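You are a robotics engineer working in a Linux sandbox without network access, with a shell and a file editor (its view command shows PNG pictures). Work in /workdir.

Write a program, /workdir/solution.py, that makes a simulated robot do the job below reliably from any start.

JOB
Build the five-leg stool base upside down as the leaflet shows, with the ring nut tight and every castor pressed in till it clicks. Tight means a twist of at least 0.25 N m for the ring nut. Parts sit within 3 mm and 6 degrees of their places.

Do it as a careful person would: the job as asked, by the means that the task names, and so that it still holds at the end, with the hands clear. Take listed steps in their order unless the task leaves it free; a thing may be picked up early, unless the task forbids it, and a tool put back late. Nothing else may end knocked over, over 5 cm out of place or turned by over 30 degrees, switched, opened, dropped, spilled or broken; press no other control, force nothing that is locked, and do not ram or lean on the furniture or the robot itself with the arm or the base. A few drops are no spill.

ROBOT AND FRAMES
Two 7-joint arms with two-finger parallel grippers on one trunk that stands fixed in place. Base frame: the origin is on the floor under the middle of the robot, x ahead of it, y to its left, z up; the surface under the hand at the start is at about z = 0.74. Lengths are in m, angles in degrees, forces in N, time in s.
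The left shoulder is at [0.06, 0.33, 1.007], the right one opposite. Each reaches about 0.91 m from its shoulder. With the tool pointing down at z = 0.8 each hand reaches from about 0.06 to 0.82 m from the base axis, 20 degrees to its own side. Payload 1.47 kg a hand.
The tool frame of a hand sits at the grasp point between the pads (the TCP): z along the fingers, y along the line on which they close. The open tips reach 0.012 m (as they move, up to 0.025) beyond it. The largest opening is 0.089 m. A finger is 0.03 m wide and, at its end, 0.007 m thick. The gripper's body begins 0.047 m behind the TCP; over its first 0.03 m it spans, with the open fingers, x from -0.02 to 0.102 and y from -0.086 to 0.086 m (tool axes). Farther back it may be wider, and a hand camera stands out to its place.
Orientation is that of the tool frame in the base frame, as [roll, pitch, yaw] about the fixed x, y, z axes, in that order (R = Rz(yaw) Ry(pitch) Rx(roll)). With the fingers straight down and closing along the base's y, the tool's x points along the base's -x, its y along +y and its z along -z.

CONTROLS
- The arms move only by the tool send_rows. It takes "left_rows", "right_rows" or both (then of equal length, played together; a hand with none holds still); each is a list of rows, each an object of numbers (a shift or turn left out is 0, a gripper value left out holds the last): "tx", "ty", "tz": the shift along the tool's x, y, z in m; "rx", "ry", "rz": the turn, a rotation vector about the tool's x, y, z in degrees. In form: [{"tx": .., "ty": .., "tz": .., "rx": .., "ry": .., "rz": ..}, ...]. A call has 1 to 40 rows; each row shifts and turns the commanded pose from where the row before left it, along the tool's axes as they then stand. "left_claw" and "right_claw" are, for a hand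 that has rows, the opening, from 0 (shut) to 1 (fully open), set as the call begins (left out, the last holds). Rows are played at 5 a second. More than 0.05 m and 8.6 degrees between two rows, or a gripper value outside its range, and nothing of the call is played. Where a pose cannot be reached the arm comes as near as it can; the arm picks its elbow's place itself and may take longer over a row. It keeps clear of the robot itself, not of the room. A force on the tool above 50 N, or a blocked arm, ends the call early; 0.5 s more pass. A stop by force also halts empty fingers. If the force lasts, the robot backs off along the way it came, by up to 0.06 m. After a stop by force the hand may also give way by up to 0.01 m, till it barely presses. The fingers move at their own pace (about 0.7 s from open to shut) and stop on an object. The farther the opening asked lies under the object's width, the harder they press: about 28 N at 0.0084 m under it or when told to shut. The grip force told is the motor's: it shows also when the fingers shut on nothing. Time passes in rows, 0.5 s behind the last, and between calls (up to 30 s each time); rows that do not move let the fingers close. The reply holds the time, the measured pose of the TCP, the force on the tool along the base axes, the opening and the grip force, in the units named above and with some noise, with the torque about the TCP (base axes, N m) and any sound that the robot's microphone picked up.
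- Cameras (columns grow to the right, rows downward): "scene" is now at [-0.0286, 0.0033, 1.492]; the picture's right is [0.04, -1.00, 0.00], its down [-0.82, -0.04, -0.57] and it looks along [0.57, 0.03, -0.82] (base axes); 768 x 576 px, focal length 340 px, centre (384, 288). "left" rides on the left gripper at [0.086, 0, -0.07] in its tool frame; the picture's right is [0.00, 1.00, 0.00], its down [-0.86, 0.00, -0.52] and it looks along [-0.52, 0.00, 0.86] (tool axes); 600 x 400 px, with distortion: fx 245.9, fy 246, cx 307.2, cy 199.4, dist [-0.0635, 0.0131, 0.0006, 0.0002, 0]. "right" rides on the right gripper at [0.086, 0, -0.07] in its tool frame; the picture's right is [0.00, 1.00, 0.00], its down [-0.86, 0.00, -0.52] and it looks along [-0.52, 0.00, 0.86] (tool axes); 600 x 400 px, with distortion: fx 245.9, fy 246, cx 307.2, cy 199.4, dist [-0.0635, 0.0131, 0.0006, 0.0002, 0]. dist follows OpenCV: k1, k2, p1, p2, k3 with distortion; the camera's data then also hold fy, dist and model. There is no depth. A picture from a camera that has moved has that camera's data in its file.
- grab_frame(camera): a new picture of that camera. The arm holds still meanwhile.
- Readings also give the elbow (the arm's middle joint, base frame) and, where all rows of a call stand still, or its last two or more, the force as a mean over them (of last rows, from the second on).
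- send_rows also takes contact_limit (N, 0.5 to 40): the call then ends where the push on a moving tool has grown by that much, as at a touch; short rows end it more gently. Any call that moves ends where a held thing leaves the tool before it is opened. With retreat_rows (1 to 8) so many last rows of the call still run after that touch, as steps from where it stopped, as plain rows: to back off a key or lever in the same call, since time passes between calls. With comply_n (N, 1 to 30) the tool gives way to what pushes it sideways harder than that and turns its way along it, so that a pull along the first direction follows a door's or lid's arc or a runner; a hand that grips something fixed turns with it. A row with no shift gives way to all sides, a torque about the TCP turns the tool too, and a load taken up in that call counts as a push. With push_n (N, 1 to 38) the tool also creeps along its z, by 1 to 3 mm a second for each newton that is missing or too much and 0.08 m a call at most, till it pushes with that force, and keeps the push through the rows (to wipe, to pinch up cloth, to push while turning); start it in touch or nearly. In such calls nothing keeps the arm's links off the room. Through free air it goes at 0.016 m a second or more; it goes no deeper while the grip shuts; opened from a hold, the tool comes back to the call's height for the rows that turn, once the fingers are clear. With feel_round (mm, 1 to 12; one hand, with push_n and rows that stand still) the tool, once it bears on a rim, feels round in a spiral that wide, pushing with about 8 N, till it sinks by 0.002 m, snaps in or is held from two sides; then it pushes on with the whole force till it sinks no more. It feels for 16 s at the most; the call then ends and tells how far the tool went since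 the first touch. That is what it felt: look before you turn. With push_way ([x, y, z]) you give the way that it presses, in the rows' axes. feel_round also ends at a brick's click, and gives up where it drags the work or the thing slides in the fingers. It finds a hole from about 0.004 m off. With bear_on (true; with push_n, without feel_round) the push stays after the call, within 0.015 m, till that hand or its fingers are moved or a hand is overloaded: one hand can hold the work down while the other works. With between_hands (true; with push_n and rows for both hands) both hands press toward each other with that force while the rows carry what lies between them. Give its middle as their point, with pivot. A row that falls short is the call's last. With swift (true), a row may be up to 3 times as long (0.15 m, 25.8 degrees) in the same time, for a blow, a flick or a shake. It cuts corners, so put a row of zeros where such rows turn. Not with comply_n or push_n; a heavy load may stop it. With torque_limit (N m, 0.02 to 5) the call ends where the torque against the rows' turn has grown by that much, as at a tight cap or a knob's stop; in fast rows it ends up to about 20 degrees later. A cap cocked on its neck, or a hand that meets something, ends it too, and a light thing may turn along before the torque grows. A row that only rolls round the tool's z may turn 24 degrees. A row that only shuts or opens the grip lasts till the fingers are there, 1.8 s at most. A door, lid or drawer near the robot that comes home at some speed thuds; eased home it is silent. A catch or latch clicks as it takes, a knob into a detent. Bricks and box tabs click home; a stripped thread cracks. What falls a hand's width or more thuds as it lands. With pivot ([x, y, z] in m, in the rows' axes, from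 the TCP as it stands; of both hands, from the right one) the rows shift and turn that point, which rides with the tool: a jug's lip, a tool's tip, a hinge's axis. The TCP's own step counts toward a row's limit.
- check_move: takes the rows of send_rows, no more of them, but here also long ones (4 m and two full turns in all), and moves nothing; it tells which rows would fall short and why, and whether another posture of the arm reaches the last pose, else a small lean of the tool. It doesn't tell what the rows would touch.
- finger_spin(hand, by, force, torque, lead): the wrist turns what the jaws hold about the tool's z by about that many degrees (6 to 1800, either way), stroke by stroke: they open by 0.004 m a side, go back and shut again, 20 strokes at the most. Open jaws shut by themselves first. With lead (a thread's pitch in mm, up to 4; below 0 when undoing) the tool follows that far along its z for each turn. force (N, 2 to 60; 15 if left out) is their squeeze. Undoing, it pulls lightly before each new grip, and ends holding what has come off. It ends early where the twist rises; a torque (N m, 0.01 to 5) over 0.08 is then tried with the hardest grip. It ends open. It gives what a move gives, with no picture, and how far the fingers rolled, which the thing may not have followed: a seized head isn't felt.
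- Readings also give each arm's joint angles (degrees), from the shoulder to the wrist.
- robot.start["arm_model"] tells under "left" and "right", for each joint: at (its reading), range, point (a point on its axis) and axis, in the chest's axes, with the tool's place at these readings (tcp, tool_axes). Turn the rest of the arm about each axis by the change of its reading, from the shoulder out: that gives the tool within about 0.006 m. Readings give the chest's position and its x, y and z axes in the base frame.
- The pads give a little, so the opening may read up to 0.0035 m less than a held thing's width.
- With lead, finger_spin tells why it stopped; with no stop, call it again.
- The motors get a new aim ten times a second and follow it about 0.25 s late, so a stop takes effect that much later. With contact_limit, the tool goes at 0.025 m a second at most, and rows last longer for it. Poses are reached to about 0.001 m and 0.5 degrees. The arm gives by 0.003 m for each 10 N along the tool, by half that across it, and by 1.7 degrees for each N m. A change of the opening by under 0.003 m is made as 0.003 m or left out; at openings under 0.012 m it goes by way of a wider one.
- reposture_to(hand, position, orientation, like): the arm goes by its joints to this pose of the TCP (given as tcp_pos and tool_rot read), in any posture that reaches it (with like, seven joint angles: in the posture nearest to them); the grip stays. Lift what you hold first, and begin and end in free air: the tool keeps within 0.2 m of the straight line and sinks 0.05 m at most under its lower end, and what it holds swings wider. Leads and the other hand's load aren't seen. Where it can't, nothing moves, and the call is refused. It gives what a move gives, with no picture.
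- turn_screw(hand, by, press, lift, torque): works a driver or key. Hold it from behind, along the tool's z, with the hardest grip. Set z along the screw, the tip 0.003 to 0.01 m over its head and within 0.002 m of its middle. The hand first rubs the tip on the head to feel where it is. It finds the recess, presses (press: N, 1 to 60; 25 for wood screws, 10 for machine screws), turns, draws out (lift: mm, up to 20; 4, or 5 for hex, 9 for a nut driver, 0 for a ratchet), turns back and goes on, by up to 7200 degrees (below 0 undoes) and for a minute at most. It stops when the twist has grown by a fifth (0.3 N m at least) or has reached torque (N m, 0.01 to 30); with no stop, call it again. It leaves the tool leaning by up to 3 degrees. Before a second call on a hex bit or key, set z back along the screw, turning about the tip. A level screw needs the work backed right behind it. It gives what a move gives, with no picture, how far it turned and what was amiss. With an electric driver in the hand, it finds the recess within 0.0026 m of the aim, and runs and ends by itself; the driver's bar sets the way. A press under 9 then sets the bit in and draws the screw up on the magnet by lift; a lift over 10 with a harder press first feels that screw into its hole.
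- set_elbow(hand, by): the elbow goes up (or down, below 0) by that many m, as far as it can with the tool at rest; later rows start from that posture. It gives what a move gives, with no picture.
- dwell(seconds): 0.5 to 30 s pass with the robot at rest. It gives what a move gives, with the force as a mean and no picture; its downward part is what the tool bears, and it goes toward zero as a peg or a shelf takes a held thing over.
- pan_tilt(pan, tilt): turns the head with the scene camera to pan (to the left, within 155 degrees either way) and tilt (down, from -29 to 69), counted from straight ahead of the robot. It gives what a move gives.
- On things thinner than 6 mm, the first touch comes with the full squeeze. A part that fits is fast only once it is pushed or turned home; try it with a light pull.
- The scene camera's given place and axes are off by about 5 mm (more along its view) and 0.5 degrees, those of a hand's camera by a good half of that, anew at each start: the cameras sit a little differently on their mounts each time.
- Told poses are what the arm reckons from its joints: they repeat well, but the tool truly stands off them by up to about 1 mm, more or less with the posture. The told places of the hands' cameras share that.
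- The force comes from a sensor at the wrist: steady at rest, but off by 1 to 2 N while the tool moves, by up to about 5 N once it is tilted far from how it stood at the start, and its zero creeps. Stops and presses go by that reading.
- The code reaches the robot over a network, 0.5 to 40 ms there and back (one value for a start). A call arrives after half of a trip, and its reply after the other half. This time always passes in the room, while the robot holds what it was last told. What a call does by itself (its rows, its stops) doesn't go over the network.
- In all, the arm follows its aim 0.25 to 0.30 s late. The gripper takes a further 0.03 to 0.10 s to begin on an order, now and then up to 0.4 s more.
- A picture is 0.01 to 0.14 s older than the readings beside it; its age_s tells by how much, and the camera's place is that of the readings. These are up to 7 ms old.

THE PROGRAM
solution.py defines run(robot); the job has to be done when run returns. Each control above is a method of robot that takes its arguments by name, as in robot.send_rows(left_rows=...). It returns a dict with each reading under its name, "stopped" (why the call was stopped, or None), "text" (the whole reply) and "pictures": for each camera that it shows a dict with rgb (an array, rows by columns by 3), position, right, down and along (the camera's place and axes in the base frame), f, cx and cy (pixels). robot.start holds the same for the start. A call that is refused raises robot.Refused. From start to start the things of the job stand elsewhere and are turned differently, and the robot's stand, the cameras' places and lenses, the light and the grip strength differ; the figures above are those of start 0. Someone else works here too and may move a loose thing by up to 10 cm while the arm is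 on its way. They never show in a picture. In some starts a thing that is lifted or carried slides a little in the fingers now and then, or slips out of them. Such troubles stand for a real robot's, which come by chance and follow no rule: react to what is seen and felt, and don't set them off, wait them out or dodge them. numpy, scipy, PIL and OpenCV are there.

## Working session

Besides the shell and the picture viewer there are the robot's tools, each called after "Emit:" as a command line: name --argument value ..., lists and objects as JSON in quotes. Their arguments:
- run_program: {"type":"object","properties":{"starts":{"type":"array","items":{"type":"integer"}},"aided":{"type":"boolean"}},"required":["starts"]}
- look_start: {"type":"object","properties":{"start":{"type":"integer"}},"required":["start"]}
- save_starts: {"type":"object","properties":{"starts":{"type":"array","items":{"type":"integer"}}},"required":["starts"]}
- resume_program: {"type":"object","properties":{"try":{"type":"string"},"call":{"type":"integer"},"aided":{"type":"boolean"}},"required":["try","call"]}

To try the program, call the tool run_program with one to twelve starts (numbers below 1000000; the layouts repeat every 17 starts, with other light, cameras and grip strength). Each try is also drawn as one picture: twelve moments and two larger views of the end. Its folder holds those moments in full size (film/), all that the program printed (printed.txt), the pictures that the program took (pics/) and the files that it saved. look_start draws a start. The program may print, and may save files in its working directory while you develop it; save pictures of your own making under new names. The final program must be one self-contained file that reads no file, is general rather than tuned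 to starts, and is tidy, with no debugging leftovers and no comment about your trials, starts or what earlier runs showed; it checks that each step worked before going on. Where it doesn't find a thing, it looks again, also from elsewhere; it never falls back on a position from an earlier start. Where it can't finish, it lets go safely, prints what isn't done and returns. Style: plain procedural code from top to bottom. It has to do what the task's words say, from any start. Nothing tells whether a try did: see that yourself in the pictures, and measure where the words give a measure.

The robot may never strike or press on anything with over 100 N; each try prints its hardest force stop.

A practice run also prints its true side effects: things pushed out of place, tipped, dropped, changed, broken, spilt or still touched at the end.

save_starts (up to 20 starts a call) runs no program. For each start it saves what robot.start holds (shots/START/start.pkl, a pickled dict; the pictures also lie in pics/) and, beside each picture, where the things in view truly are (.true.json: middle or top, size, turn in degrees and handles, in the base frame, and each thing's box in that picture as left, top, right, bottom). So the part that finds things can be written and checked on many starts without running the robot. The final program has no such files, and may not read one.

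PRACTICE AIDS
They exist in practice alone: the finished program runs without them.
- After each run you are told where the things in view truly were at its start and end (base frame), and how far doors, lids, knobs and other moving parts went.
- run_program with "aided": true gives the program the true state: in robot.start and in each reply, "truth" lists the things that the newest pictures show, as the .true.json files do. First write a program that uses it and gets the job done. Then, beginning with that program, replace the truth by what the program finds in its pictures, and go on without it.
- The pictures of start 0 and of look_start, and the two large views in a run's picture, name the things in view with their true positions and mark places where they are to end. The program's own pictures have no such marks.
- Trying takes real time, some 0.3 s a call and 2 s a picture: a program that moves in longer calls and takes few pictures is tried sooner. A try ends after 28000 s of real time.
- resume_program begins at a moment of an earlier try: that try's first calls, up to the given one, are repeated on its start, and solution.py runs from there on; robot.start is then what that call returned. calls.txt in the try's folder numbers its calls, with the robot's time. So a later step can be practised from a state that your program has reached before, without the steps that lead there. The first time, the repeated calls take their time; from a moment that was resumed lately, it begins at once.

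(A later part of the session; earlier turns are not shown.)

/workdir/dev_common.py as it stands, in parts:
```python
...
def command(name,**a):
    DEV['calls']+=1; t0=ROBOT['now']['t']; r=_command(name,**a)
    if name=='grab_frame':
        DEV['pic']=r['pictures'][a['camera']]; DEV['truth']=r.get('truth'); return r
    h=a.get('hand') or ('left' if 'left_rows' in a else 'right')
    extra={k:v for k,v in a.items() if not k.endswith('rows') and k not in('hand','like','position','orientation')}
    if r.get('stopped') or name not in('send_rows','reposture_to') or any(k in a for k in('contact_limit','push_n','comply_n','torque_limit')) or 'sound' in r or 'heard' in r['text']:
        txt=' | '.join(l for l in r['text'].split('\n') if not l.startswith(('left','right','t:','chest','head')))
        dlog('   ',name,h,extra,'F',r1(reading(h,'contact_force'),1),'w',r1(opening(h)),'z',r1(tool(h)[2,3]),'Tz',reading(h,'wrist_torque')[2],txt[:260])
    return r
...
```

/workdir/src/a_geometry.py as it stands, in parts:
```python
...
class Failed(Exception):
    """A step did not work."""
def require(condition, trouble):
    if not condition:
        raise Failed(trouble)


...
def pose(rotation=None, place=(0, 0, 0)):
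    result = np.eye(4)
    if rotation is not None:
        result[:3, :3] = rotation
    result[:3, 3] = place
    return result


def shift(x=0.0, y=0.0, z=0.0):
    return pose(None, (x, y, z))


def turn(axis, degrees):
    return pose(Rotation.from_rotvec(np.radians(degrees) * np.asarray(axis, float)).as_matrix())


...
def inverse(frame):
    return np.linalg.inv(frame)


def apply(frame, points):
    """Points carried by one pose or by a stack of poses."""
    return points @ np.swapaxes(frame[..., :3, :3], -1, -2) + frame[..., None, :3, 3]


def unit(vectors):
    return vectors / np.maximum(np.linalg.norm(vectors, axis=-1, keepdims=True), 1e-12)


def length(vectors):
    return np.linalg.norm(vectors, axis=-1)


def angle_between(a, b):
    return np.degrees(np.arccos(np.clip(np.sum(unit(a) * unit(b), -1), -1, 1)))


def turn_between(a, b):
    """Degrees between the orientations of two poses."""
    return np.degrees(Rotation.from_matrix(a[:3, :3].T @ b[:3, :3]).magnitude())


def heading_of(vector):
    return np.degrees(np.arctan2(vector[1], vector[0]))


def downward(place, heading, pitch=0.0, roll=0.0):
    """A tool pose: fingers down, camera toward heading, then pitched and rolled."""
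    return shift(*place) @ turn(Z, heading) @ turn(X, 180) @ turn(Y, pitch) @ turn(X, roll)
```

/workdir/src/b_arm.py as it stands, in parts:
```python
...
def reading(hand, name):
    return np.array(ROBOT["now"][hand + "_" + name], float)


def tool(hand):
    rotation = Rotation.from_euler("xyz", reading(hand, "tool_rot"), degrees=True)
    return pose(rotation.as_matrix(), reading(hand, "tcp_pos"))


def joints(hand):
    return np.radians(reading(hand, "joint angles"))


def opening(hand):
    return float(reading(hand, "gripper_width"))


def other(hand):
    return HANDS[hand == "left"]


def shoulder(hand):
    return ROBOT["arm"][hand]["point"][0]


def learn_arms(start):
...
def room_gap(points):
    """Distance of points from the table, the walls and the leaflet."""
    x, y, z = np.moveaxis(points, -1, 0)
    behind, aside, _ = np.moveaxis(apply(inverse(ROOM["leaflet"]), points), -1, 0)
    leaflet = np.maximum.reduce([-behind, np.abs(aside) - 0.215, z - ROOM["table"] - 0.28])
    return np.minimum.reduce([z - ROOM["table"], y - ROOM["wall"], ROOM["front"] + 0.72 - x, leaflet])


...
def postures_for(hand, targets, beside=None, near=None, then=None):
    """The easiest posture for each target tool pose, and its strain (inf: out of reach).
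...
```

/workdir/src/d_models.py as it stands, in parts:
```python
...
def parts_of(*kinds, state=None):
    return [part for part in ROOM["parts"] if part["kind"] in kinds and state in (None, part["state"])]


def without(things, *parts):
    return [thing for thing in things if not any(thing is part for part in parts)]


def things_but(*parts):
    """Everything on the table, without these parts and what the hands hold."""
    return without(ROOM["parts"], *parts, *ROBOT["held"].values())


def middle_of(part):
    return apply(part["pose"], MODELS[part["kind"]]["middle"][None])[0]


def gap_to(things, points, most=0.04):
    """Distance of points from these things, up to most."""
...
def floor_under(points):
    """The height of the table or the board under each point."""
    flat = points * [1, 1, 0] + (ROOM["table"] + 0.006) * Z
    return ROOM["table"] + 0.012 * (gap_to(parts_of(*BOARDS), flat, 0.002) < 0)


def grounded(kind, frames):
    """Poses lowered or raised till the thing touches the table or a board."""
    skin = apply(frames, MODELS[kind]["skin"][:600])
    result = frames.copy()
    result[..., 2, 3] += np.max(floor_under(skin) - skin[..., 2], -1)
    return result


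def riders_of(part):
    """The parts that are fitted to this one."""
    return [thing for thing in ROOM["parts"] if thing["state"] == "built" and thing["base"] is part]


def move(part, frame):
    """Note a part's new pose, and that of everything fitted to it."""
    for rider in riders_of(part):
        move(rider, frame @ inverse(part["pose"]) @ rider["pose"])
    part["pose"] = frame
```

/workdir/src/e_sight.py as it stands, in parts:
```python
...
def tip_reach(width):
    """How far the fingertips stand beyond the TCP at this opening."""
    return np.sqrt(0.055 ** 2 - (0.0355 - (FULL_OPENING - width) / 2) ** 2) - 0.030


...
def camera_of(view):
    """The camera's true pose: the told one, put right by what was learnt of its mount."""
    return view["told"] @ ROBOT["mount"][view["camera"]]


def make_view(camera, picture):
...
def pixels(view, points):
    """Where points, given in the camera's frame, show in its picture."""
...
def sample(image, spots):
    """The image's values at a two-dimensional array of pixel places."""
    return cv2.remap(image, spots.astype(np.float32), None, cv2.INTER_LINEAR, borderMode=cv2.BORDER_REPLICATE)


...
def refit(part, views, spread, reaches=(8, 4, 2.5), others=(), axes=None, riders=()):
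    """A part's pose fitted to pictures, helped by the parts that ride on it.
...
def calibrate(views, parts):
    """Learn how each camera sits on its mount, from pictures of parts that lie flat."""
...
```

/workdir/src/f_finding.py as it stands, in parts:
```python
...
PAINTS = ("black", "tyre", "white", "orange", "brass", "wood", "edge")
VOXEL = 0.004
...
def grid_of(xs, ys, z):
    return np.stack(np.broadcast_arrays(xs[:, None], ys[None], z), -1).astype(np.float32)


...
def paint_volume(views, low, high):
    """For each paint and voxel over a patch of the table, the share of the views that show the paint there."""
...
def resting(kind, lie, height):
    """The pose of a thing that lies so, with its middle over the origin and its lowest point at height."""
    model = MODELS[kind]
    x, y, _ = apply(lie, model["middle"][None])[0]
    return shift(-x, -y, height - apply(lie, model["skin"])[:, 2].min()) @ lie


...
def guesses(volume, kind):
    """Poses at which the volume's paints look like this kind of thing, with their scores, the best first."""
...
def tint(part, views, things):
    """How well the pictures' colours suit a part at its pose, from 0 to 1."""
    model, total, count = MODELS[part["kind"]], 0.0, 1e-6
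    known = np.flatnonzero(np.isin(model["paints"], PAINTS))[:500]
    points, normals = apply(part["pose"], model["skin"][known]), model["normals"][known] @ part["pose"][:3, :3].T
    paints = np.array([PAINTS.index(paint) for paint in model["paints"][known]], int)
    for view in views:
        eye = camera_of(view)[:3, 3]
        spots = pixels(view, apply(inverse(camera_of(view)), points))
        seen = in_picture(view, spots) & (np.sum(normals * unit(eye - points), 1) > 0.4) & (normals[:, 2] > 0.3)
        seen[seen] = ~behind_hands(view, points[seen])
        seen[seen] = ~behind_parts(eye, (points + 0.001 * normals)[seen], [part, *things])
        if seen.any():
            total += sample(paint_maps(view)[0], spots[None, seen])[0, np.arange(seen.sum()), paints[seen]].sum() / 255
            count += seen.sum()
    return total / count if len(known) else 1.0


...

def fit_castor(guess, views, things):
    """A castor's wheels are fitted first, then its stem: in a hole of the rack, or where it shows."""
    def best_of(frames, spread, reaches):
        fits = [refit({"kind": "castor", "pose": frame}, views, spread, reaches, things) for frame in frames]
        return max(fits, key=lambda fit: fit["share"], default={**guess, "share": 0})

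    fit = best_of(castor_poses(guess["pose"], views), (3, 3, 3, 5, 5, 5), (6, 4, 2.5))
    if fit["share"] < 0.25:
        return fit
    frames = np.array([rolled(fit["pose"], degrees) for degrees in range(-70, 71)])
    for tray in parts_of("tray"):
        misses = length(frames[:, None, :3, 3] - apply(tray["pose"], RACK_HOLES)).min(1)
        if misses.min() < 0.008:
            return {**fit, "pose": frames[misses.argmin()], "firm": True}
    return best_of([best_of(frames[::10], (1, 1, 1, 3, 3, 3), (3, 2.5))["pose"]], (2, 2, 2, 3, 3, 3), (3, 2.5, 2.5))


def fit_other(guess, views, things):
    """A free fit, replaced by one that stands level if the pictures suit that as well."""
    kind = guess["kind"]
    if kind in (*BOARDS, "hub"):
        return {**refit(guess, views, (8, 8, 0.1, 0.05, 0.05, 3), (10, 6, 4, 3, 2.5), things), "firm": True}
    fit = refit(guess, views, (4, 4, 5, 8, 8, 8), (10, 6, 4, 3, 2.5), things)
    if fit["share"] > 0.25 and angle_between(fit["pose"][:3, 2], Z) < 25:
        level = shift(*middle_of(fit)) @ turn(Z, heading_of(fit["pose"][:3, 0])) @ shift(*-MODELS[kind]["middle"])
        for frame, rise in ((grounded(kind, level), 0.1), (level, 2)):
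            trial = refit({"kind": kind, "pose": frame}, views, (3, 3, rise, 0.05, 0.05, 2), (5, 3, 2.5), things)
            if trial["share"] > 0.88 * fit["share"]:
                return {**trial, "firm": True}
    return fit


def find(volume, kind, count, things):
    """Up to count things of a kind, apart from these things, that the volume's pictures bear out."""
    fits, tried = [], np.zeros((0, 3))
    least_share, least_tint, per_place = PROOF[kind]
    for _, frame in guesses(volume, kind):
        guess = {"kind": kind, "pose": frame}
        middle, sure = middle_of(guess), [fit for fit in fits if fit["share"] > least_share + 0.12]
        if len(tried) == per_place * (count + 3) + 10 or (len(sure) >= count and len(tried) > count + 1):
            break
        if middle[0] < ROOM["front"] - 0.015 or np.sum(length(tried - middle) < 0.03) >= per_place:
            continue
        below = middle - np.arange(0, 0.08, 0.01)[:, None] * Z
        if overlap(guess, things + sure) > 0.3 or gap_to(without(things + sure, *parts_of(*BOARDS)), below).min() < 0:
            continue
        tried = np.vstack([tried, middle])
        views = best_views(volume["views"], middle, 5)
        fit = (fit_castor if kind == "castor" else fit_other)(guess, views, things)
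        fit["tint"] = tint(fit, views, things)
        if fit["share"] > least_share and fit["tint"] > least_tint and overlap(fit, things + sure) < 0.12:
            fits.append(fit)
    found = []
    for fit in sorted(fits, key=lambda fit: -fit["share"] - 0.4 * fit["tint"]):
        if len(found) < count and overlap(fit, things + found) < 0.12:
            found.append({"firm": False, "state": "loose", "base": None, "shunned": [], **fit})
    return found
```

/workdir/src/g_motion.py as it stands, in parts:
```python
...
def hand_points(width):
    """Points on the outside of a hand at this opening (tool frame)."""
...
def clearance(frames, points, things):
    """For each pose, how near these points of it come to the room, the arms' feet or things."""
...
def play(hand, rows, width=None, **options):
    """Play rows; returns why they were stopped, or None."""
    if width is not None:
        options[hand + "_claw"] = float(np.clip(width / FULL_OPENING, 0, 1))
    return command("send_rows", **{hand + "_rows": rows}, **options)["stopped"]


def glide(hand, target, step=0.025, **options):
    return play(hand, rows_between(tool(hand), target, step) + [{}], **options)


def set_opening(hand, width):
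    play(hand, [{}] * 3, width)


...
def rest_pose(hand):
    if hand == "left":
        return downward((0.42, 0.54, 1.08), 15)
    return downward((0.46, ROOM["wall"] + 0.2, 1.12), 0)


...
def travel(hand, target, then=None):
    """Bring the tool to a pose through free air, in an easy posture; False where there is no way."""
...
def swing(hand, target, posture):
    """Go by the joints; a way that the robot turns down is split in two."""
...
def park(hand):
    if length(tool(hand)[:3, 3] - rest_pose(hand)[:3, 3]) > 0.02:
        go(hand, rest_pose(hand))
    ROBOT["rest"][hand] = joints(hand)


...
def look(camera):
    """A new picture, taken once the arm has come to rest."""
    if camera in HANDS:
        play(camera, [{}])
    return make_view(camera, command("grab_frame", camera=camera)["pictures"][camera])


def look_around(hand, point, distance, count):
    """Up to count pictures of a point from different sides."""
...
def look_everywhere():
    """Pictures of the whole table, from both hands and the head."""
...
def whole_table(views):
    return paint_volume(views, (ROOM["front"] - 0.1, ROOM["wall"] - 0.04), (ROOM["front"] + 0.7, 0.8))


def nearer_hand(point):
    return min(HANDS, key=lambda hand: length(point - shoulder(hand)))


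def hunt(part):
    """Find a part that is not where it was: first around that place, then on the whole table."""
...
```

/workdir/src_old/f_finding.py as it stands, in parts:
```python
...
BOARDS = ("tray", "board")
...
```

```bash
cd /workdir; cat > src/h_grasps.py <<'E'
# ---------------------------------------------------------------- choosing grasps

ROUND = range(0, 360, 15)
STOP_COST = 3.0


def pinch(frame, width, depth, cost, use="fit", aside=0.0, spare=0.012):
    """A grasp whose pads close on the origin of frame, with the tips depth beyond it.

    Its use is to fit the part, only to carry it, or to pass it to the other hand.
    """
    return {"pose": frame @ shift(aside, 0, depth - tip_reach(width)), "width": width, "open": width + spare,
            "cost": cost, "use": use}


def leg_grasps():
    grasps = []
    for x in (0.072, 0.1, 0.13, 0.16):
        width, top, cost = 0.0385 - 0.06 * x, 0.0488 - 0.121 * x, ((x - 0.085) / 0.06) ** 2
        for heading in (180, 0):
            for pitch in (-15, 0, 15, 30, 45):
                frame = downward((x, 0, top - (0.012 if x < 0.11 else 0.008)), heading, pitch)
                fits = x < 0.08 and 0 <= pitch <= 30
                grasps.append(pinch(frame, width, 0.011, cost + 0.6 * (heading == 0), "fit" if fits else "carry"))
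                for roll in (-28, -15, 15, 28) if x < 0.14 and pitch in (0, 15, 30) else ():
                    frame = shift(x, 0, top - 0.009) @ turn(X, roll) @ downward((0, 0, 0), heading, pitch)
                    grasps.append(pinch(frame, width, 0.011, cost + 1 + abs(roll) / 15, "carry", spare=0.024))
    for side in (1, -1):
        frame = shift(0.155, 0.006 * side, 0.015) @ turn(X, -90 * side) @ downward((0, 0, 0), 0)
        grasps.append(pinch(frame, 0.031, 0.011, 1, "pass", spare=0.016))
    return grasps


def insert_grasps():
    grasps = [pinch(downward((0, 0, 0.0283), heading, pitch), 0.0232, 0.007, abs(pitch) / 60)
              for heading in ROUND for pitch in (-15, 0, 15, 30)]
    return grasps + [pinch(downward((0, 0, 0.0283), heading, pitch), 0.0232, 0.005, 1.5, "carry", aside)
                     for heading in ROUND[::2] for pitch in (-50, -35, 45, 60, 80) for aside in (-0.007, 0.007)]


def castor_grasps():
    grasps = []
    for heading in (180, 0):
        for pitch in range(-135, 136, 15):
            use, cost = "fit" if abs(pitch) <= 30 else "carry", min(1, abs(pitch) / 60)
            grasps.append(pinch(downward((0.014, 0, 0.059), heading, pitch), 0.048, 0.012, cost + (heading == 0), use))
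            if abs(pitch) <= 105:
                grasps.append(pinch(downward((0.0175, 0, 0.059), heading + 90, pitch), 0.0545, 0.012, cost + 1.5, use))
    return grasps


GRASPS = {
    "hub": [pinch(downward((0, 0, 0.064), heading, pitch), 0.0385, 0.011, pitch / 60)
            for heading in ROUND for pitch in (0, 15, 30)],
    "leg": leg_grasps(),
    "plate": [pinch(downward((0, 0, 0.012), heading, pitch), 0.052, 0.0058 - pitch / 4000, pitch / 20)
              for heading in ROUND for pitch in (0, 10, 20)],
    "nut": [pinch(downward((0, 0, 0.01), heading, pitch), 0.055, 0.0062 - pitch / 4000, pitch / 20)
            for heading in ROUND for pitch in (0, 10, 20, 35)],
    "insert": insert_grasps(),
    "castor": castor_grasps(),
}


def effort(tools, width, things, hands=HANDS):
    """How hard it is for each hand, open to width, to come to each tool pose."""
    _, first, back = np.unique(tools.reshape(-1, 16).round(4) + 0.0, axis=0, return_index=True, return_inverse=True)
    tools, points = tools.reshape(-1, 4, 4)[first], hand_points(width)
    lean = angle_between(tools[:, :3, 2], -Z)
    cost = np.where(lean < 76, (lean / 45) ** 2, np.inf)
    for backed, need in ((0.0, 0.0005), (0.025, 0.003), (0.05, 0.005), (0.075, 0.008)):
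        live = np.isfinite(cost)
        gap = clearance(tools[live] @ shift(z=-backed), points, things)
        cost[live] += np.where(gap > need, (np.maximum(0, need + 0.005 - gap) / 0.005) ** 2, np.inf)
    live, result = np.isfinite(cost), np.array([cost] * len(hands))
    for costs, hand in zip(result, hands):
        costs[live] += postures_for(hand, tools[live], ROBOT["rest"][other(hand)], then=shift(z=0.07) @ tools[live])[1]
    return result[:, back.ravel()]


def efforts(frames, grasps, things):
    """The effort for each hand of holding a part at each of these poses with each grasp."""
    result = np.zeros((len(HANDS), len(frames), len(grasps)))
    widths, poses = (np.array([grasp[key] for grasp in grasps]) for key in ("open", "pose"))
    for width in np.unique(widths):
        tools = np.array(frames)[:, None] @ poses[widths == width]
        result[:, :, widths == width] = effort(tools, width, things).reshape(len(HANDS), len(frames), -1)
    return result + [grasp["cost"] for grasp in grasps]


def pick_efforts(part):
    """The effort of each grasp on a part where it is, for each hand; grasps that failed there count more."""
    grasps = GRASPS[part["kind"]]
    cost = efforts([part["pose"]], grasps, things_but(part))[:, 0]
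    for hand, failed in part["shunned"]:
        tools = part["pose"] @ np.array([grasp["pose"] for grasp in grasps])
        near = (length(tools[:, :3, 3] - failed[:3, 3]) < 0.015) & (np.abs(tools - failed).max((1, 2)) < 0.5)
        cost[HANDS.index(hand), near] += 2
    if holder_of(part):
        cost[HANDS.index(holder_of(part))] = np.inf
        cost[:, ~used_to(grasps, "fit")] = np.inf
    return cost


def used_to(grasps, use):
    return np.array([grasp["use"] == use for grasp in grasps])


def holder_of(part):
    return next((hand for hand, held in ROBOT["held"].items() if held is part), None)


# ---------------------------------------------------------------- choosing places

SOCKET = shift(0.2024)
INSERT_SEAT, CASTOR_SEAT = SOCKET @ shift(z=0.0155), SOCKET @ shift(z=0.0237)


def place_at(seat, base=None, cost=0.0, giver=None):
    """A pose for a part, on another part or in the room; with a giver it is held there for the other hand."""
    return {"seat": seat, "base": base, "cost": cost, "giver": giver}


def pose_of(place):
    return place["seat"] if place["base"] is None else place["base"]["pose"] @ place["seat"]


def table_places(kind, things):
    """Places on the table or a board where a part can lie clear of these things."""
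    solids, skin = without(things, *parts_of(*BOARDS)), MODELS[kind]["skin"][:150]
    lies = [turn(Y, -129), turn(X, 90), turn(X, -90)] if kind == "castor" else [np.eye(4)]
    lies = np.array([turn(Z, yaw) @ resting(kind, lie, ROOM["table"]) for lie in lies for yaw in ROUND[::2]])
    spots = grid_of(ROOM["front"] + np.arange(0.07, 0.42, 0.02), np.arange(-0.3, 0.58, 0.02), ROOM["table"] + 0.02)
    spots = spots.reshape(-1, 3)
    score = gap_to(solids, spots, 0.09) - 0.1 * length(spots[:, :2] - [0.45, 0.0])
    places, used = [], 0
    while used < (3 if kind == "castor" else 6) and np.isfinite(score.max()):
        spot = spots[score.argmax()]
        frames = grounded(kind, shift(*spot[:2]) @ lies)
        body = apply(frames, skin)
        wider = body + 0.012 * unit((body - spot) * [1, 1, 0])
        good = (np.ptp(floor_under(np.hstack([body, wider])), axis=1) == 0) & (wider[..., 0].min(1) > ROOM["front"])
        good &= (gap_to(solids, body).min(1) > 0.015) & (room_gap(body + 0.05 * Z).min(1) > 0.04)
        places += [place_at(frame) for frame in frames[good]]
        used += good.any()
        score[length(spots - spot) < (0.11 if good.any() else 0.03)] = -np.inf
    return places


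def stopovers(part):
    """Places where a part can wait to be taken anew: the table, a free socket, or the other hand."""
    places = table_places(part["kind"], things_but(part))
    if part["kind"] == "castor":
        for leg in parts_of("leg", state="built"):
            if [rider["kind"] for rider in riders_of(leg)] == ["insert"]:
                places += [place_at(CASTOR_SEAT @ shift(z=0.004) @ turn(Z, swivel), leg) for swivel in ROUND[::2]]
    if part["kind"] == "leg" and abs(part["pose"][2, 2]) < 0.7:
        for yaw in (-25, 0, 25, 155, 180, 205):
            for roll in (-45, 45):
                frame = shift(0.47, 0, ROOM["table"] + 0.16) @ turn(Z, yaw) @ turn(X, roll) @ shift(-0.11)
                places.append(place_at(frame, giver="right" if frame[1, 2] > 0 else "left"))
    return places


def plan(part, goals):
    """The first carry of the easiest way to a goal: hand, grasp, and stopovers with their costs from there on."""
    grasps, things = GRASPS[part["kind"]], things_but(part)
    fitting, own = used_to(grasps, "fit"), [grasp["cost"] for grasp in grasps]
    usable = fitting | (goals[0]["base"] is None)
    picks, ends = pick_efforts(part), np.full((len(HANDS), len(grasps)), np.inf)
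    costs = efforts([pose_of(goal) for goal in goals], [grasps[k] for k in np.flatnonzero(usable)], things)
    ends[:, usable] = (costs + np.array([[goal["cost"]] for goal in goals])).min(1)
    onward = ends = ends - own
    stops = stopovers(part) if (picks + ends).min() > STOP_COST + 1.5 and np.isfinite(picks).any() else []
    if stops:
        takes = efforts([pose_of(stop) for stop in stops], grasps, things)
        gives = takes - own
        for k, stop in enumerate(stops):
            if stop["giver"]:
                side = HANDS.index(stop["giver"])
                gives[1 - side, k] = gives[side, k, ~used_to(grasps, "pass")] = np.inf
                takes[side, k] = takes[1 - side, k, ~fitting] = np.inf
        for _ in range(3):
            values = (takes + onward[:, None]).min((0, 2)) + STOP_COST
            onward = np.minimum(ends, (gives + values[:, None]).min(1))
        stops = [{**stop, "cost": value} for stop, value in zip(stops, values) if np.isfinite(value)]
    total = picks + onward
    if np.isinf(total.min()):
        return None
    side, best = np.unravel_index(total.argmin(), total.shape)
    return HANDS[side], grasps[best], stops


def easiest(hand, places):
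    """The place, if any, to which the hand gets the part most easily as it now holds it."""
    part = ROBOT["held"][hand]
    places = [place for place in places if place["giver"] in (None, hand)]
    if not places:
        return None
    tools = np.array([pose_of(place) for place in places]) @ inverse(part["in_hand"])
    cost = effort(tools, part["grasp"]["open"], things_but(), [hand])[0] + [place["cost"] for place in places]
    return places[cost.argmin()] if np.isfinite(cost.min()) else None
E
cat > src/i_handling.py <<'E'
# ---------------------------------------------------------------- taking and placing parts

CLOSE_UP = (12, 6, 3, 2.5)

# How high over its place a part is held while it is lined up.
LOOK_FROM = {"hub": 0.03, "leg": 0.043, "plate": 0.036, "nut": 0.014, "insert": 0.023, "castor": 0.06}


def see(part, views):
    """Put a part's pose right from fresh pictures; False where they don't show it."""
    riders = [rider for rider in riders_of(part) if rider["kind"] not in ("leg", "castor")]
    spread = (3, 3, 2, 4, 4, 4)
    if part["firm"]:
        spread = (3, 3, 0.05, 0.02, 0.02, 1 if part["state"] == "built" else 3)
    fit = refit(part, views, spread, CLOSE_UP, without(ROOM["parts"], part, *riders), riders=riders)
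    if fit["share"] > 0.33:
        move(part, fit["pose"])
    return fit["share"] > 0.33


def see_held(hand, view):
    """Find how a part sits in the fingers; if it has slid, look for it farther from where it was gripped."""
    part, frame = ROBOT["held"][hand], tool(hand)

    def fitted(slide):
        guess = {"kind": part["kind"], "pose": frame @ slide @ part["gripped"]}
        return refit(guess, [view], (1.2, 1, 1.5, 1, 2, 1), CLOSE_UP, axes=frame[:3, :3])

    fit = fitted(np.eye(4))
    if fit["share"] < 0.42:
        slid = max((fitted(shift(x, 0, z) @ turn(Y, pitch)) for x in (-0.004, 0, 0.004) for z in (-0.004, 0, 0.004, 0.008)
                    for pitch in (-20, -10, 0, 10, 20)), key=lambda trial: trial["share"])
        if slid["share"] > fit["share"] + 0.06:
            fit, part["gripped"] = slid, inverse(frame) @ slid["pose"]
    require(fit["share"] > 0.2, f"the {part['kind']} does not show in the {hand} hand")
    part.update(pose=fit["pose"], in_hand=inverse(frame) @ fit["pose"])


def close_in(hand, target):
    """The last part of the way to a grasp, ready to stop at a touch; then the fingers shut."""
    glide(hand, target @ shift(z=-0.045))
    glide(hand, target, contact_limit=5)
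    require(length(tool(hand)[:3, 3] - target[:3, 3]) < 0.004, f"the {hand} hand met something")
    set_opening(hand, 0)


def back_off(hand, width):
    set_opening(hand, width)
    glide(hand, tool(hand) @ shift(z=-0.065))


def pick(hand, part, grasp):
    """Take a part from where it lies or from the other hand."""
    giver, target = holder_of(part), part["pose"] @ grasp["pose"]
    part["shunned"].append((hand, target))
    if not giver:
        park(other(hand))
    set_opening(hand, grasp["open"])
    go(hand, target @ shift(z=-0.075), target)
    require(see(part, [look(hand)]), f"the {part['kind']} is not where it was")
    close_in(hand, part["pose"] @ grasp["pose"])
    require(grasp["width"] - 0.005 < opening(hand) < grasp["open"] - 0.006, f"the {part['kind']} was not gripped well")
    in_hand = inverse(tool(hand)) @ part["pose"]
    if opening(hand) < grasp["width"] + 0.003:
        in_hand = centred(part["kind"], grasp, in_hand)
    part.update(grasp=grasp, gripped=in_hand, in_hand=in_hand, shunned=[], firm=False, base=None)
    ROBOT["held"][hand] = part
    if giver:
        del ROBOT["held"][giver]
        back_off(giver, 0.06)
        park(giver)
        return
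    axis = part["pose"][:3, 2] if part["pose"][2, 2] > 0.9 else Z
    glide(hand, shift(*0.03 * axis) @ tool(hand), step=0.008)
    glide(hand, shift(z=0.04) @ tool(hand))
    require(opening(hand) > grasp["width"] - 0.008, f"the {part['kind']} slipped out")


def centred(kind, grasp, in_hand):
    """How a part sits once the pads have drawn it to their middle and, a leg, square to them."""
    result = inverse(grasp["pose"])
    if kind == "leg" and grasp["use"] != "pass":
        slant = np.degrees(np.arcsin(result[1, 2]))
        result = turn(result[:3, 0], slant * np.sign(result[1, 1])) @ result
    miss = in_hand[:3, 3] - inverse(grasp["pose"])[:3, 3]
    return shift(miss[0], 0, miss[2]) @ result if length(miss) < 0.005 else result


def tool_over(hand, place, height):
    return shift(z=height) @ pose_of(place) @ inverse(ROBOT["held"][hand]["in_hand"])


def offset_from(hand, place):
    """Where the held part stands from its place."""
    return (tool(hand) @ ROBOT["held"][hand]["in_hand"] - pose_of(place))[:3, 3]


def line_up(hand, place):
    """Hold the part over its place, and put it in line by what the hand's camera shows of both."""
    part, base = ROBOT["held"][hand], place["base"]
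    height = LOOK_FROM[part["kind"]] if base else 0.03
    go(hand, tool_over(hand, place, max(height + 0.025, 0.055)), tool_over(hand, place, 0))
    for _ in range(4):
        view = look(hand)
        see_held(hand, view)
        if base and not see(base, [view]):
            require(see(base, look_around(hand, pose_of(place)[:3, 3], 0.26, 2)), f"the {base['kind']} has moved")
            go(hand, tool_over(hand, place, height + 0.025), tool_over(hand, place, 0))
            continue
        offset = offset_from(hand, place)
        if length(offset[:2]) < 0.0005 and offset[2] < height + 0.003:
            return
        glide(hand, tool_over(hand, place, height))
        if not base:
            return


def lower(hand, place, beyond):
    """Lower the part till it touches or is beyond its place by so much; where it catches early, feel for the hole."""
    part = ROBOT["held"][hand]
    if not place["base"]:
        glide(hand, tool_over(hand, place, -beyond), step=0.003, contact_limit=4)
        return
    if part["kind"] == "castor":
        glide(hand, tool_over(hand, place, 0.03))
    glide(hand, tool_over(hand, place, -beyond), step=0.004, contact_limit=5, comply_n=2)
    for _ in range(2):
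        if offset_from(hand, place)[2] > 0.005:
            play(hand, [{}] * 5, push_n=8, feel_round=4, push_way=(-tool(hand)[2, :3]).tolist())
        if offset_from(hand, place)[2] > 0.003:
            glide(hand, shift(z=-offset_from(hand, place)[2] - beyond) @ tool(hand), 0.004, contact_limit=7, comply_n=2)
    require(offset_from(hand, place)[2] < 0.005, f"the {part['kind']} did not go in")


def let_go(hand):
    part = ROBOT["held"].pop(hand)
    part["pose"] = tool(hand) @ part["in_hand"]
    back_off(hand, part["grasp"]["open"] + 0.002)


def put(hand, place):
    """Set the held part down at a place where it is to wait, or hold it out for the other hand."""
    part = ROBOT["held"][hand]
    if place["giver"]:
        go(hand, tool_over(hand, place, 0))
        see_held(hand, look(hand))
        return
    line_up(hand, place)
    lower(hand, place, 0.0 if place["base"] else 0.008)
    let_go(hand)
    part["pose"] = shift(z=-0.003) @ pose_of(place) if place["base"] else pose_of(place)
    part["firm"] = part["kind"] != "castor"
    if not see(part, [look(hand)]):
        hunt(part)


def bring(part, goals):
    """Get a part into a hand that can take it to a goal, by stopovers if need be: the hand and the goal."""
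    for _ in range(6):
        chosen = plan(part, goals)
        if not chosen:
            make_room(part, goals)
            continue
        hand, grasp, stops = chosen
        pick(hand, part, grasp)
        direct = goals if grasp["use"] == "fit" or not goals[0]["base"] else []
        place = easiest(hand, direct + stops) or easiest(hand, stopovers(part))
        require(place, f"there is no place for the {part['kind']}")
        if any(place is goal for goal in goals):
            return hand, place
        put(hand, place)
    raise Failed(f"the {part['kind']} cannot be brought to its place")


def make_room(part, goals):
    """Move aside the loose part that is most in the way."""
    skin = MODELS[part["kind"]]["skin"][:200]
    points = np.vstack([apply(part["pose"], skin), apply(pose_of(goals[0]), skin)])
    loose = without(parts_of("leg", "plate", "nut", "insert", "castor", state="loose"), part)
    gaps = [gap_to([thing], points).min() + np.isinf(pick_efforts(thing)).all() for thing in loose]
    require(min(gaps, default=1) < 0.035, f"the {part['kind']} is out of reach")
    put_aside(loose[int(np.argmin(gaps))])


def put_aside(part):
    """Lay a part down away from where it is and from where the legs are to go."""
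    ghosts = [{"kind": "leg", "pose": parts_of("hub")[0]["pose"] @ seat} for seat in LEG_SEATS]
    places = table_places(part["kind"], things_but() + ghosts)
    require(places and plan(part, places), f"the {part['kind']} is in the way")
    put(*bring(part, places))


def recover(part):
    """After a mishap: draw the hands back, set down what they hold, and find the part again."""
    for hand, held in list(ROBOT["held"].items()):
        held["pose"] = tool(hand) @ held["in_hand"]
        if opening(hand) < 0.008:
            del ROBOT["held"][hand]
            if held is not part:
                hunt(held)
    for hand in HANDS:
        if hand in ROBOT["held"]:
            glide(hand, shift(z=0.05) @ tool(hand), step=0.01)
        elif tool(hand)[2, 3] < ROOM["table"] + 0.2:
            back_off(hand, max(opening(hand) + 0.012, 0.04))
    for hand, held in list(ROBOT["held"].items()):
        place = easiest(hand, [stop for stop in stopovers(held) if not stop["giver"]])
        require(place, f"there is no place for the {held['kind']}")
        put(hand, place)
        if held is part:
            return
    if part["state"] == "loose":
        hunt(part)
E
sed -i 's/^SOCKET = shift(0.2024)$/LEG_SEATS = [turn(Z, 72 * k) @ shift(0.035) for k in range(5)]\nSOCKET = shift(0.2024)/' src/h_grasps.py
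cat > src/j_job.py <<'E'
# ---------------------------------------------------------------- the survey

COUNTS = {"tray": 1, "board": 1, "hub": 1, "plate": 1, "nut": 1, "leg": 5, "insert": 5, "castor": 5}


def guess_room(view):
    """The table's front edge and the wall at its right, roughly, from the head's first picture."""
    xs, ys = np.arange(0.12, 1.2, 0.003), np.arange(-0.75, 0.8, 0.003)
    spots = pixels(view, apply(inverse(camera_of(view)), grid_of(xs, ys, ROOM["table"])))
    image = np.log(sample(view["rgb"].astype(np.float32), spots).mean(2) + 10)
    step = np.median(ndimage.gaussian_filter1d(image[:, (ys > -0.15) & (ys < 0.3)], 1, axis=0, order=1), axis=1)
    front = xs[(xs < 0.5) & (step >= min(0.08, step[xs < 0.5].max()))][-1]
    crease = np.median(ndimage.gaussian_filter1d(image[(xs > front + 0.02) & (xs < front + 0.75)], 2.5, order=2), axis=0)
    ROOM.update(front=front, wall=ys[np.argmax(crease * (ys < -0.42))] + 0.012,
                leaflet=shift(front + 0.44, 0.05, ROOM["table"]) @ turn(Y, 30))


def measure_room(volume):
    """The front edge, the wall and the leaflet, from the pictures of the whole table."""
    edges = volume["paints"][PAINTS.index("edge"), 0]
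    xs, ys = (low + VOXEL * np.arange(size) for low, size in zip(volume["low"], edges.shape))
    across = np.median(edges[:, (ys > -0.2) & (ys < 0.4)], 1) * (np.abs(xs - ROOM["front"]) < 0.03)
    along = np.median(edges[(xs > ROOM["front"]) & (xs < ROOM["front"] + 0.5)], 0) * (np.abs(ys - ROOM["wall"]) < 0.03)
    if across.max() > 40:
        ROOM["front"] = xs[across > across.max() / 2][-1] - 0.004
    if along.max() > 20:
        ROOM["wall"] = ys[along > along.max() / 2].mean() + 0.003
    frames = [frame for _, frame in guesses(volume, "leaflet") if frame[0, 3] > ROOM["front"] + 0.35]
    if frames:
        leaflet = {"kind": "leaflet", "pose": frames[0]}
        ROOM["leaflet"] = refit(leaflet, volume["views"], (10, 10, 1, 0.2, 1, 3), (16, 10, 6, 3))["pose"]


def note_parts(volume, *kinds):
    """Add the parts of these kinds that are still missing, as far as the pictures show them."""
    for kind in kinds:
        if len(parts_of(kind)) < COUNTS[kind]:
            ROOM["parts"] += find(volume, kind, COUNTS[kind] - len(parts_of(kind)), things_but())


def missing_kinds():
    return [kind for kind, count in COUNTS.items() if len(parts_of(kind)) < count]


def look_for_missing(views):
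    """Look more closely at one stretch of the table after another while parts are missing."""
    for x, y in ((0.1, ROOM["wall"] + 0.12), (0.38, ROOM["wall"] + 0.12), (0.42, -0.15), (0.1, -0.1),
                 (0.42, 0.45), (0.12, 0.5), (0.3, 0.15)):
        if missing_kinds():
            point = np.array([ROOM["front"] + x, y, ROOM["table"]])
            views = views + look_around(nearer_hand(point), point, 0.3, 3)
            note_parts(paint_volume(views, point[:2] - 0.22, point[:2] + 0.22), *missing_kinds())


def survey():
    """Find the room and all the parts, and learn from the hub and the flat parts how the cameras sit."""
    for _ in range(3):
        ROOM["parts"] = []
        views = look_everywhere()
        volume = whole_table(views)
        measure_room(volume)
        note_parts(volume, "hub")
        for hub in parts_of("hub"):
            close = [view for hand in HANDS for view in look_around(hand, middle_of(hub), 0.23, 4)]
            if close and all(refit(hub, [view], (4, 4, 4, 1, 1, 3), CLOSE_UP)["share"] > 0.35 for view in close):
                views += close
                calibrate(views, [hub])
                note_parts(whole_table(views), *BOARDS, "plate", "nut", "leg")
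                calibrate(views, [part for part in parts_of("hub", "plate", "nut", "leg") if part["firm"]])
                note_parts(whole_table(views), *COUNTS)
                look_for_missing(views)
                return
    raise Failed("the hub is not to be found")


# ---------------------------------------------------------------- the steps

def choose_site():
    """Where to build: clear of other things, on the table, and with every socket in easy reach."""
    sites = np.array([shift(x, y, ROOM["table"]) @ turn(Z, yaw) for x in ROOM["front"] + np.arange(0.18, 0.32, 0.01)
                      for y in np.arange(-0.08, 0.2, 0.01) for yaw in range(0, 72, 6)])
    points = apply(sites, np.array([(seat @ shift(x, 0, 0.008))[:3, 3] for seat in LEG_SEATS
                                    for x in np.linspace(0.02, 0.2024, 10)]))
    sockets = points[:, 9::10]

    def short(values, least, scale):
        return (np.maximum(0, least - values) / scale) ** 2

    cost = short(gap_to(parts_of(*BOARDS), points).min(1), 0.036, 0.006)
    cost += short(sockets[..., 0].min(1), ROOM["front"] + 0.015, 0.01)
    cost += short(room_gap(sockets + 0.12 * Z).min(1), 0.11, 0.025)
    for part in parts_of("plate", "nut", "insert", "castor"):
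        cost += np.minimum(8, short(gap_to([part], points, 0.05).min(1), 0.045, 0.008))
    cost += short(gap_to(parts_of("leg"), sites[:, :3, 3] + 0.01 * Z, 0.1), 0.09, 0.005)
    reaches = [length((sockets - shoulder(hand))[..., :2]) for hand in HANDS]
    left, right = (short(0.66, reach, 0.08) + short(reach, 0.34, 0.06) for reach in reaches)
    return sites[np.argmin(cost + np.minimum(left + 1.5, right).sum(1))]


def persist(step, choose):
    """Do a step with a part, and try again after a mishap."""
    for _ in range(6):
        part = choose()
        try:
            step(part)
            return
        except Failed as trouble:
            print(f"Trying again: {trouble}.")
        for _ in range(3):
            try:
                recover(part)
                break
            except Failed as trouble:
                print(f"Trying again: {trouble}.")
    raise Failed(f"the {part['kind']} could not be fitted")


def next_part(kind):
    """The loose part of this kind that is easiest to take; legs that lie in the way come first."""
    if not parts_of(kind, state="loose"):
        note_parts(whole_table(look_everywhere()), kind)
        look_for_missing([])
    loose, ghosts = parts_of(kind, state="loose"), [{"kind": "leg", "pose": pose_of(slot)} for slot in free_slots()]
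    require(loose, f"a {kind} is not to be found")

    def trouble(part):
        cost = (pick_efforts(part) + STOP_COST * ~used_to(GRASPS[kind], "fit")).min()
        return cost + 200 * gap_to(ghosts, apply(part["pose"], MODELS[kind]["skin"][:200]), 0.03).min()

    return min(loose, key=trouble) if loose[1:] else loose[0]


def free_slots():
    hub = parts_of("hub")[0]
    slots = [place_at(seat, hub) for seat in LEG_SEATS]
    return [slot for slot in slots if all(leg["kind"] != "leg" or turn_between(leg["pose"], pose_of(slot)) > 30
                                          for leg in riders_of(hub))]


def next_leg_for(kind):
    """The leg that still lacks a part of this kind and is hardest for the right hand to reach."""
    legs = [leg for leg in parts_of("leg") if all(rider["kind"] != kind for rider in riders_of(leg))]
    return max(legs, key=lambda leg: length((leg["pose"] @ SOCKET)[:3, 3] - shoulder("right")))


def any_way_round(seat, base):
    return [place_at(seat @ turn(Z, angle), base) for angle in ROUND]


def height_over_seat(hand, part, place):
    """How far a part that was let go stands over its place, by the pictures; None where they don't show it."""
    views = [look(hand)]
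    for _ in range(2):
        part["pose"] = pose_of(place)
        see(place["base"], views)
        fits = [refit({"kind": part["kind"], "pose": shift(z=height) @ pose_of(place)}, views,
                      (0.4, 0.4, 3, 0.3, 0.3, 1), (6, 3, 2.5), things_but(part)) for height in (0, 0.005, 0.01)]
        fit = max(fits, key=lambda fit: fit["share"])
        if fit["share"] > 0.33:
            return fit["pose"][2, 3] - pose_of(place)[2, 3]
        views = look_around(hand, pose_of(place)[:3, 3], 0.24, 2)
    return None


def note_built(part, place):
    part.update(pose=pose_of(place), base=place["base"], state="built", firm=True)


def set_hub(hub):
    site = choose_site()
    put(*bring(hub, [place_at(site @ turn(Z, 72 * k)) for k in range(5)]))
    require(length((hub["pose"] - site)[:3, 3]) < 0.01, "the hub is not at its place")


def drop_in(part, goals):
    """Lower a leg or the plate into its place, and see that it lies there."""
    hand, place = bring(part, goals)
    line_up(hand, place)
    lower(hand, place, 0.004)
    let_go(hand)
    height = height_over_seat(hand, part, place)
    require(height is not None and height < 0.0025, f"the {part['kind']} does not lie in its place")
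    note_built(part, place)


def fit_leg(leg):
    def gap(slot, things):
        return gap_to(things, apply(pose_of(slot), MODELS["leg"]["skin"][:400])).min()

    others = without(parts_of("leg", "plate", "nut", "insert", "castor", state="loose"), leg)
    while all(gap(slot, others) < 0.006 for slot in free_slots()):
        put_aside(min(others, key=lambda thing: gap(free_slots()[0], [thing])))
    drop_in(leg, [slot for slot in free_slots() if gap(slot, others) >= 0.006])


def fit_plate(plate):
    drop_in(plate, any_way_round(shift(z=0.046), parts_of("hub")[0]))


def start_nut(nut):
    hand, place = bring(nut, any_way_round(shift(z=0.074), parts_of("hub")[0]))
    line_up(hand, place)
    lower(hand, place, 0.005)
    let_go(hand)
    height = height_over_seat(hand, nut, place)
    require(height is not None and height < 0.003, "the nut does not lie on its thread")
    note_built(nut, {**place, "seat": shift(z=height) @ place["seat"]})


def steady(leg, frame, hands):
    """Shut a hand round the outer half of a leg that is to lie at frame; returns that hand."""
    grasps = [{**grasp, "open": grasp["open"] + 0.014} for grasp in GRASPS["leg"] if abs(grasp["pose"][1, 2]) < 0.01
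              and grasp["pose"][0, 3] > 0.12 and grasp["pose"][0, 2] < 0.01]
    cost = efforts([frame], grasps, things_but(leg))[:, 0] - [2 * grasp["cost"] for grasp in grasps]
    cost[[hand not in hands for hand in HANDS]] = np.inf
    require(np.isfinite(cost.min()), "a leg cannot be held")
    side, best = np.unravel_index(cost.argmin(), cost.shape)
    hand, target = HANDS[side], frame @ grasps[best]["pose"]
    park(other(hand))
    set_opening(hand, grasps[best]["open"])
    go(hand, target @ shift(z=-0.075), target)
    close_in(hand, target)
    require(opening(hand) > 0.02, "the leg was not gripped")
    return hand


def screw_nut(nut):
    """One hand holds a leg while the other turns the nut down, stroke by stroke, till it is tight."""
    hub, hand = nut["base"], "right"
    leg = max(parts_of("leg"), key=lambda leg: leg["pose"][1, 0])
    helper = steady(leg, leg["pose"], [other(hand)])
    grip = GRASPS["nut"][0]["pose"][2, 3]
    heading = heading_of(hub["pose"][:3, 3] - shoulder(hand)) + 120

    def start(rise):
        return downward((*hub["pose"][:2, 3], nut["pose"][2, 3] + grip + rise), heading)

    set_opening(hand, 0.07)
    go(hand, start(0.06), start(0))
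    close_in(hand, start(0))
    for _ in range(16):
        require(abs(opening(hand) - 0.055) < 0.004, "the nut was not gripped")
        before = tool(hand)[2, 3]
        stopped = play(hand, [{"rz": 6}] * 40, push_n=2, torque_limit=0.2)
        nut["pose"] = shift(z=tool(hand)[2, 3] - before) @ nut["pose"]
        if stopped and twist_up(hand):
            break
        set_opening(hand, 0.07)
        require(swing(hand, start(0), postures_for(hand, start(0)[None], near=joints(hand))[0][0]), "the wrist is stuck")
        set_opening(hand, 0)
    else:
        raise Failed("the nut does not get tight")
    back_off(hand, 0.07)
    height = height_over_seat(hand, nut, place_at(shift(z=0.062), hub))
    park(hand)
    back_off(helper, 0.055)
    require(height is not None and height < 0.002, "the nut is not down on the plate")


def twist_up(hand):
    """Turn on in small steps till the wrist keeps a twist well over the one asked for."""
    twists = []
    for _ in range(10):
        play(hand, [{"rz": 1}] * 2 + [{}] * 3)
        twists.append(reading(hand, "wrist_torque")[2])
        if min(twists[-2:]) > 0.4 and twists[1:]:
            return True
    return False


def fit_insert(insert):
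    leg = next_leg_for("insert")
    hand, place = bring(insert, any_way_round(INSERT_SEAT @ shift(z=0.01), leg))
    line_up(hand, place)
    lower(hand, place, 0.0)
    let_go(hand)
    place = place_at(INSERT_SEAT, leg)
    height = height_over_seat(hand, insert, place)
    if height is not None and height > 0.0012:
        press_down(hand, (pose_of(place) @ shift(z=0.0311))[:3, 3], 12)
        height = height_over_seat(hand, insert, place)
    require(height is not None and height < 0.002, "the insert is not in its socket")
    note_built(insert, place)


def press_down(hand, point, force):
    """Press on a point with the shut fingertips."""
    frame = pose(tool(hand)[:3, :3])
    tip = np.array([-0.012 * np.sign(frame[2, 0]) * (abs(frame[2, 0]) > 0.1), 0, tip_reach(0)])
    frame = shift(*(point - frame[:3, :3] @ tip)) @ frame
    set_opening(hand, 0)
    glide(hand, shift(z=0.02) @ frame)
    glide(hand, shift(z=-0.015) @ frame, step=0.003, contact_limit=force)
    back_off(hand, 0.05)


def fit_castor(castor):
    leg = next_leg_for("castor")
    goals = [place_at(CASTOR_SEAT @ turn(Z, swivel), leg, 1.5 * (swivel != 0)) for swivel in ROUND]
    hand, place = bring(castor, goals)
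    line_up(hand, place)
    ROBOT["heard"] = ""
    lower(hand, place, 0.0)
    for force in (30, 38):
        if "snap" not in ROBOT["heard"]:
            glide(hand, shift(z=-0.03) @ tool(hand), step=0.002, contact_limit=force)
    require("snap" in ROBOT["heard"], "the castor did not click")
    let_go(hand)
    note_built(castor, place)


def see_stool():
    """Find each leg afresh, and the hub by the legs' necks; returns the legs with the poses that they should have."""
    hub, legs = parts_of("hub")[0], parts_of("leg")
    views = [view for hand in HANDS for view in look_around(hand, hub["pose"][:3, 3] + 0.03 * Z, 0.33, 2)]
    for leg in legs:
        riders = riders_of(leg)
        fits = [refit({"kind": "leg", "pose": hub["pose"] @ turn(Z, yaw) @ inverse(hub["pose"]) @ leg["pose"]}, views,
                      (2, 2, 0.05, 0.02, 0.02, 2), (8, 4, 2.5), things_but(leg)) for yaw in (0, -2.5, 2.5, -6, 6)]
        fit = max(fits, key=lambda fit: fit["share"])
        require(fit["share"] > 0.3, "a leg does not show in its slot")
        move(leg, fit["pose"])
    necks = np.array([(leg["pose"] @ shift(0.018))[:3, 3] for leg in legs])
    centre = necks.mean(0)
    yaws = np.array([heading_of(neck - centre) for neck in necks])
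    slips = (yaws - heading_of(hub["pose"][:3, 0]) + 36) % 72 - 36
    return [(leg, shift(*centre) @ turn(Z, yaw - slip + slips.mean()) @ shift(0.035))
            for leg, yaw, slip in zip(legs, yaws, slips)]


def straighten_legs():
    """The legs have some play in their slots: bring those that have swung back to the middle of it."""
    for _ in range(3):
        crooked = [(leg, frame) for leg, frame in see_stool() if turn_between(leg["pose"], frame) > 0.8]
        if not crooked:
            return
        for leg, frame in crooked:
            back_off(steady(leg, frame, HANDS), 0.05)
            move(leg, frame)


def give_up():
    """Set down whatever is still held, gently."""
    for hand in list(ROBOT["held"]):
        glide(hand, shift(z=ROOM["table"] - tool(hand)[2, 3]) @ tool(hand), step=0.005, contact_limit=4)
        let_go(hand)


def begin(robot):
    ROBOT.update(link=robot, now=robot.start, mount={camera: np.eye(4) for camera in (*HANDS, "scene")})
    learn_arms(robot.start)
    guess_room(make_view("scene", robot.start["pictures"]["scene"]))
    travel("left", rest_pose("left"))
    park("right")
    park("left")


STEPS = [("hub", set_hub)] + [("leg", fit_leg)] * 5 + [("plate", fit_plate), ("nut", start_nut)]


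def run(robot):
    try:
        begin(robot)
        survey()
        for kind, step in STEPS:
            persist(step, lambda: next_part(kind))
        persist(screw_nut, lambda: parts_of("nut")[0])
        straighten_legs()
        for kind, step in [("insert", fit_insert)] * 5 + [("castor", fit_castor)] * 5:
            persist(step, lambda: next_part(kind))
        straighten_legs()
        print("The stool base is built.")
    except Failed as trouble:
        print(f"Not done: {trouble}.")
        give_up()
    for hand in HANDS:
        travel(hand, rest_pose(hand))
E
sed -i 's/def fit_castor(guess/def castor_fit(guess/; s/def fit_other(guess/def level_fit(guess/; s/(fit_castor if kind == "castor" else fit_other)/(castor_fit if kind == "castor" else level_fit)/' src/f_finding.py
cat src/[a-z]_*.py > /tmp/all.py; python3 -m pyflakes /tmp/all.py 2>&1 | head; grep -o "^def [a-z_]*" /tmp/all.py | sort | uniq -d; wc /tmp/all.py
```

```text
python3.13: No module named pyflakes
 2011 11735 94715 /tmp/all.py
```

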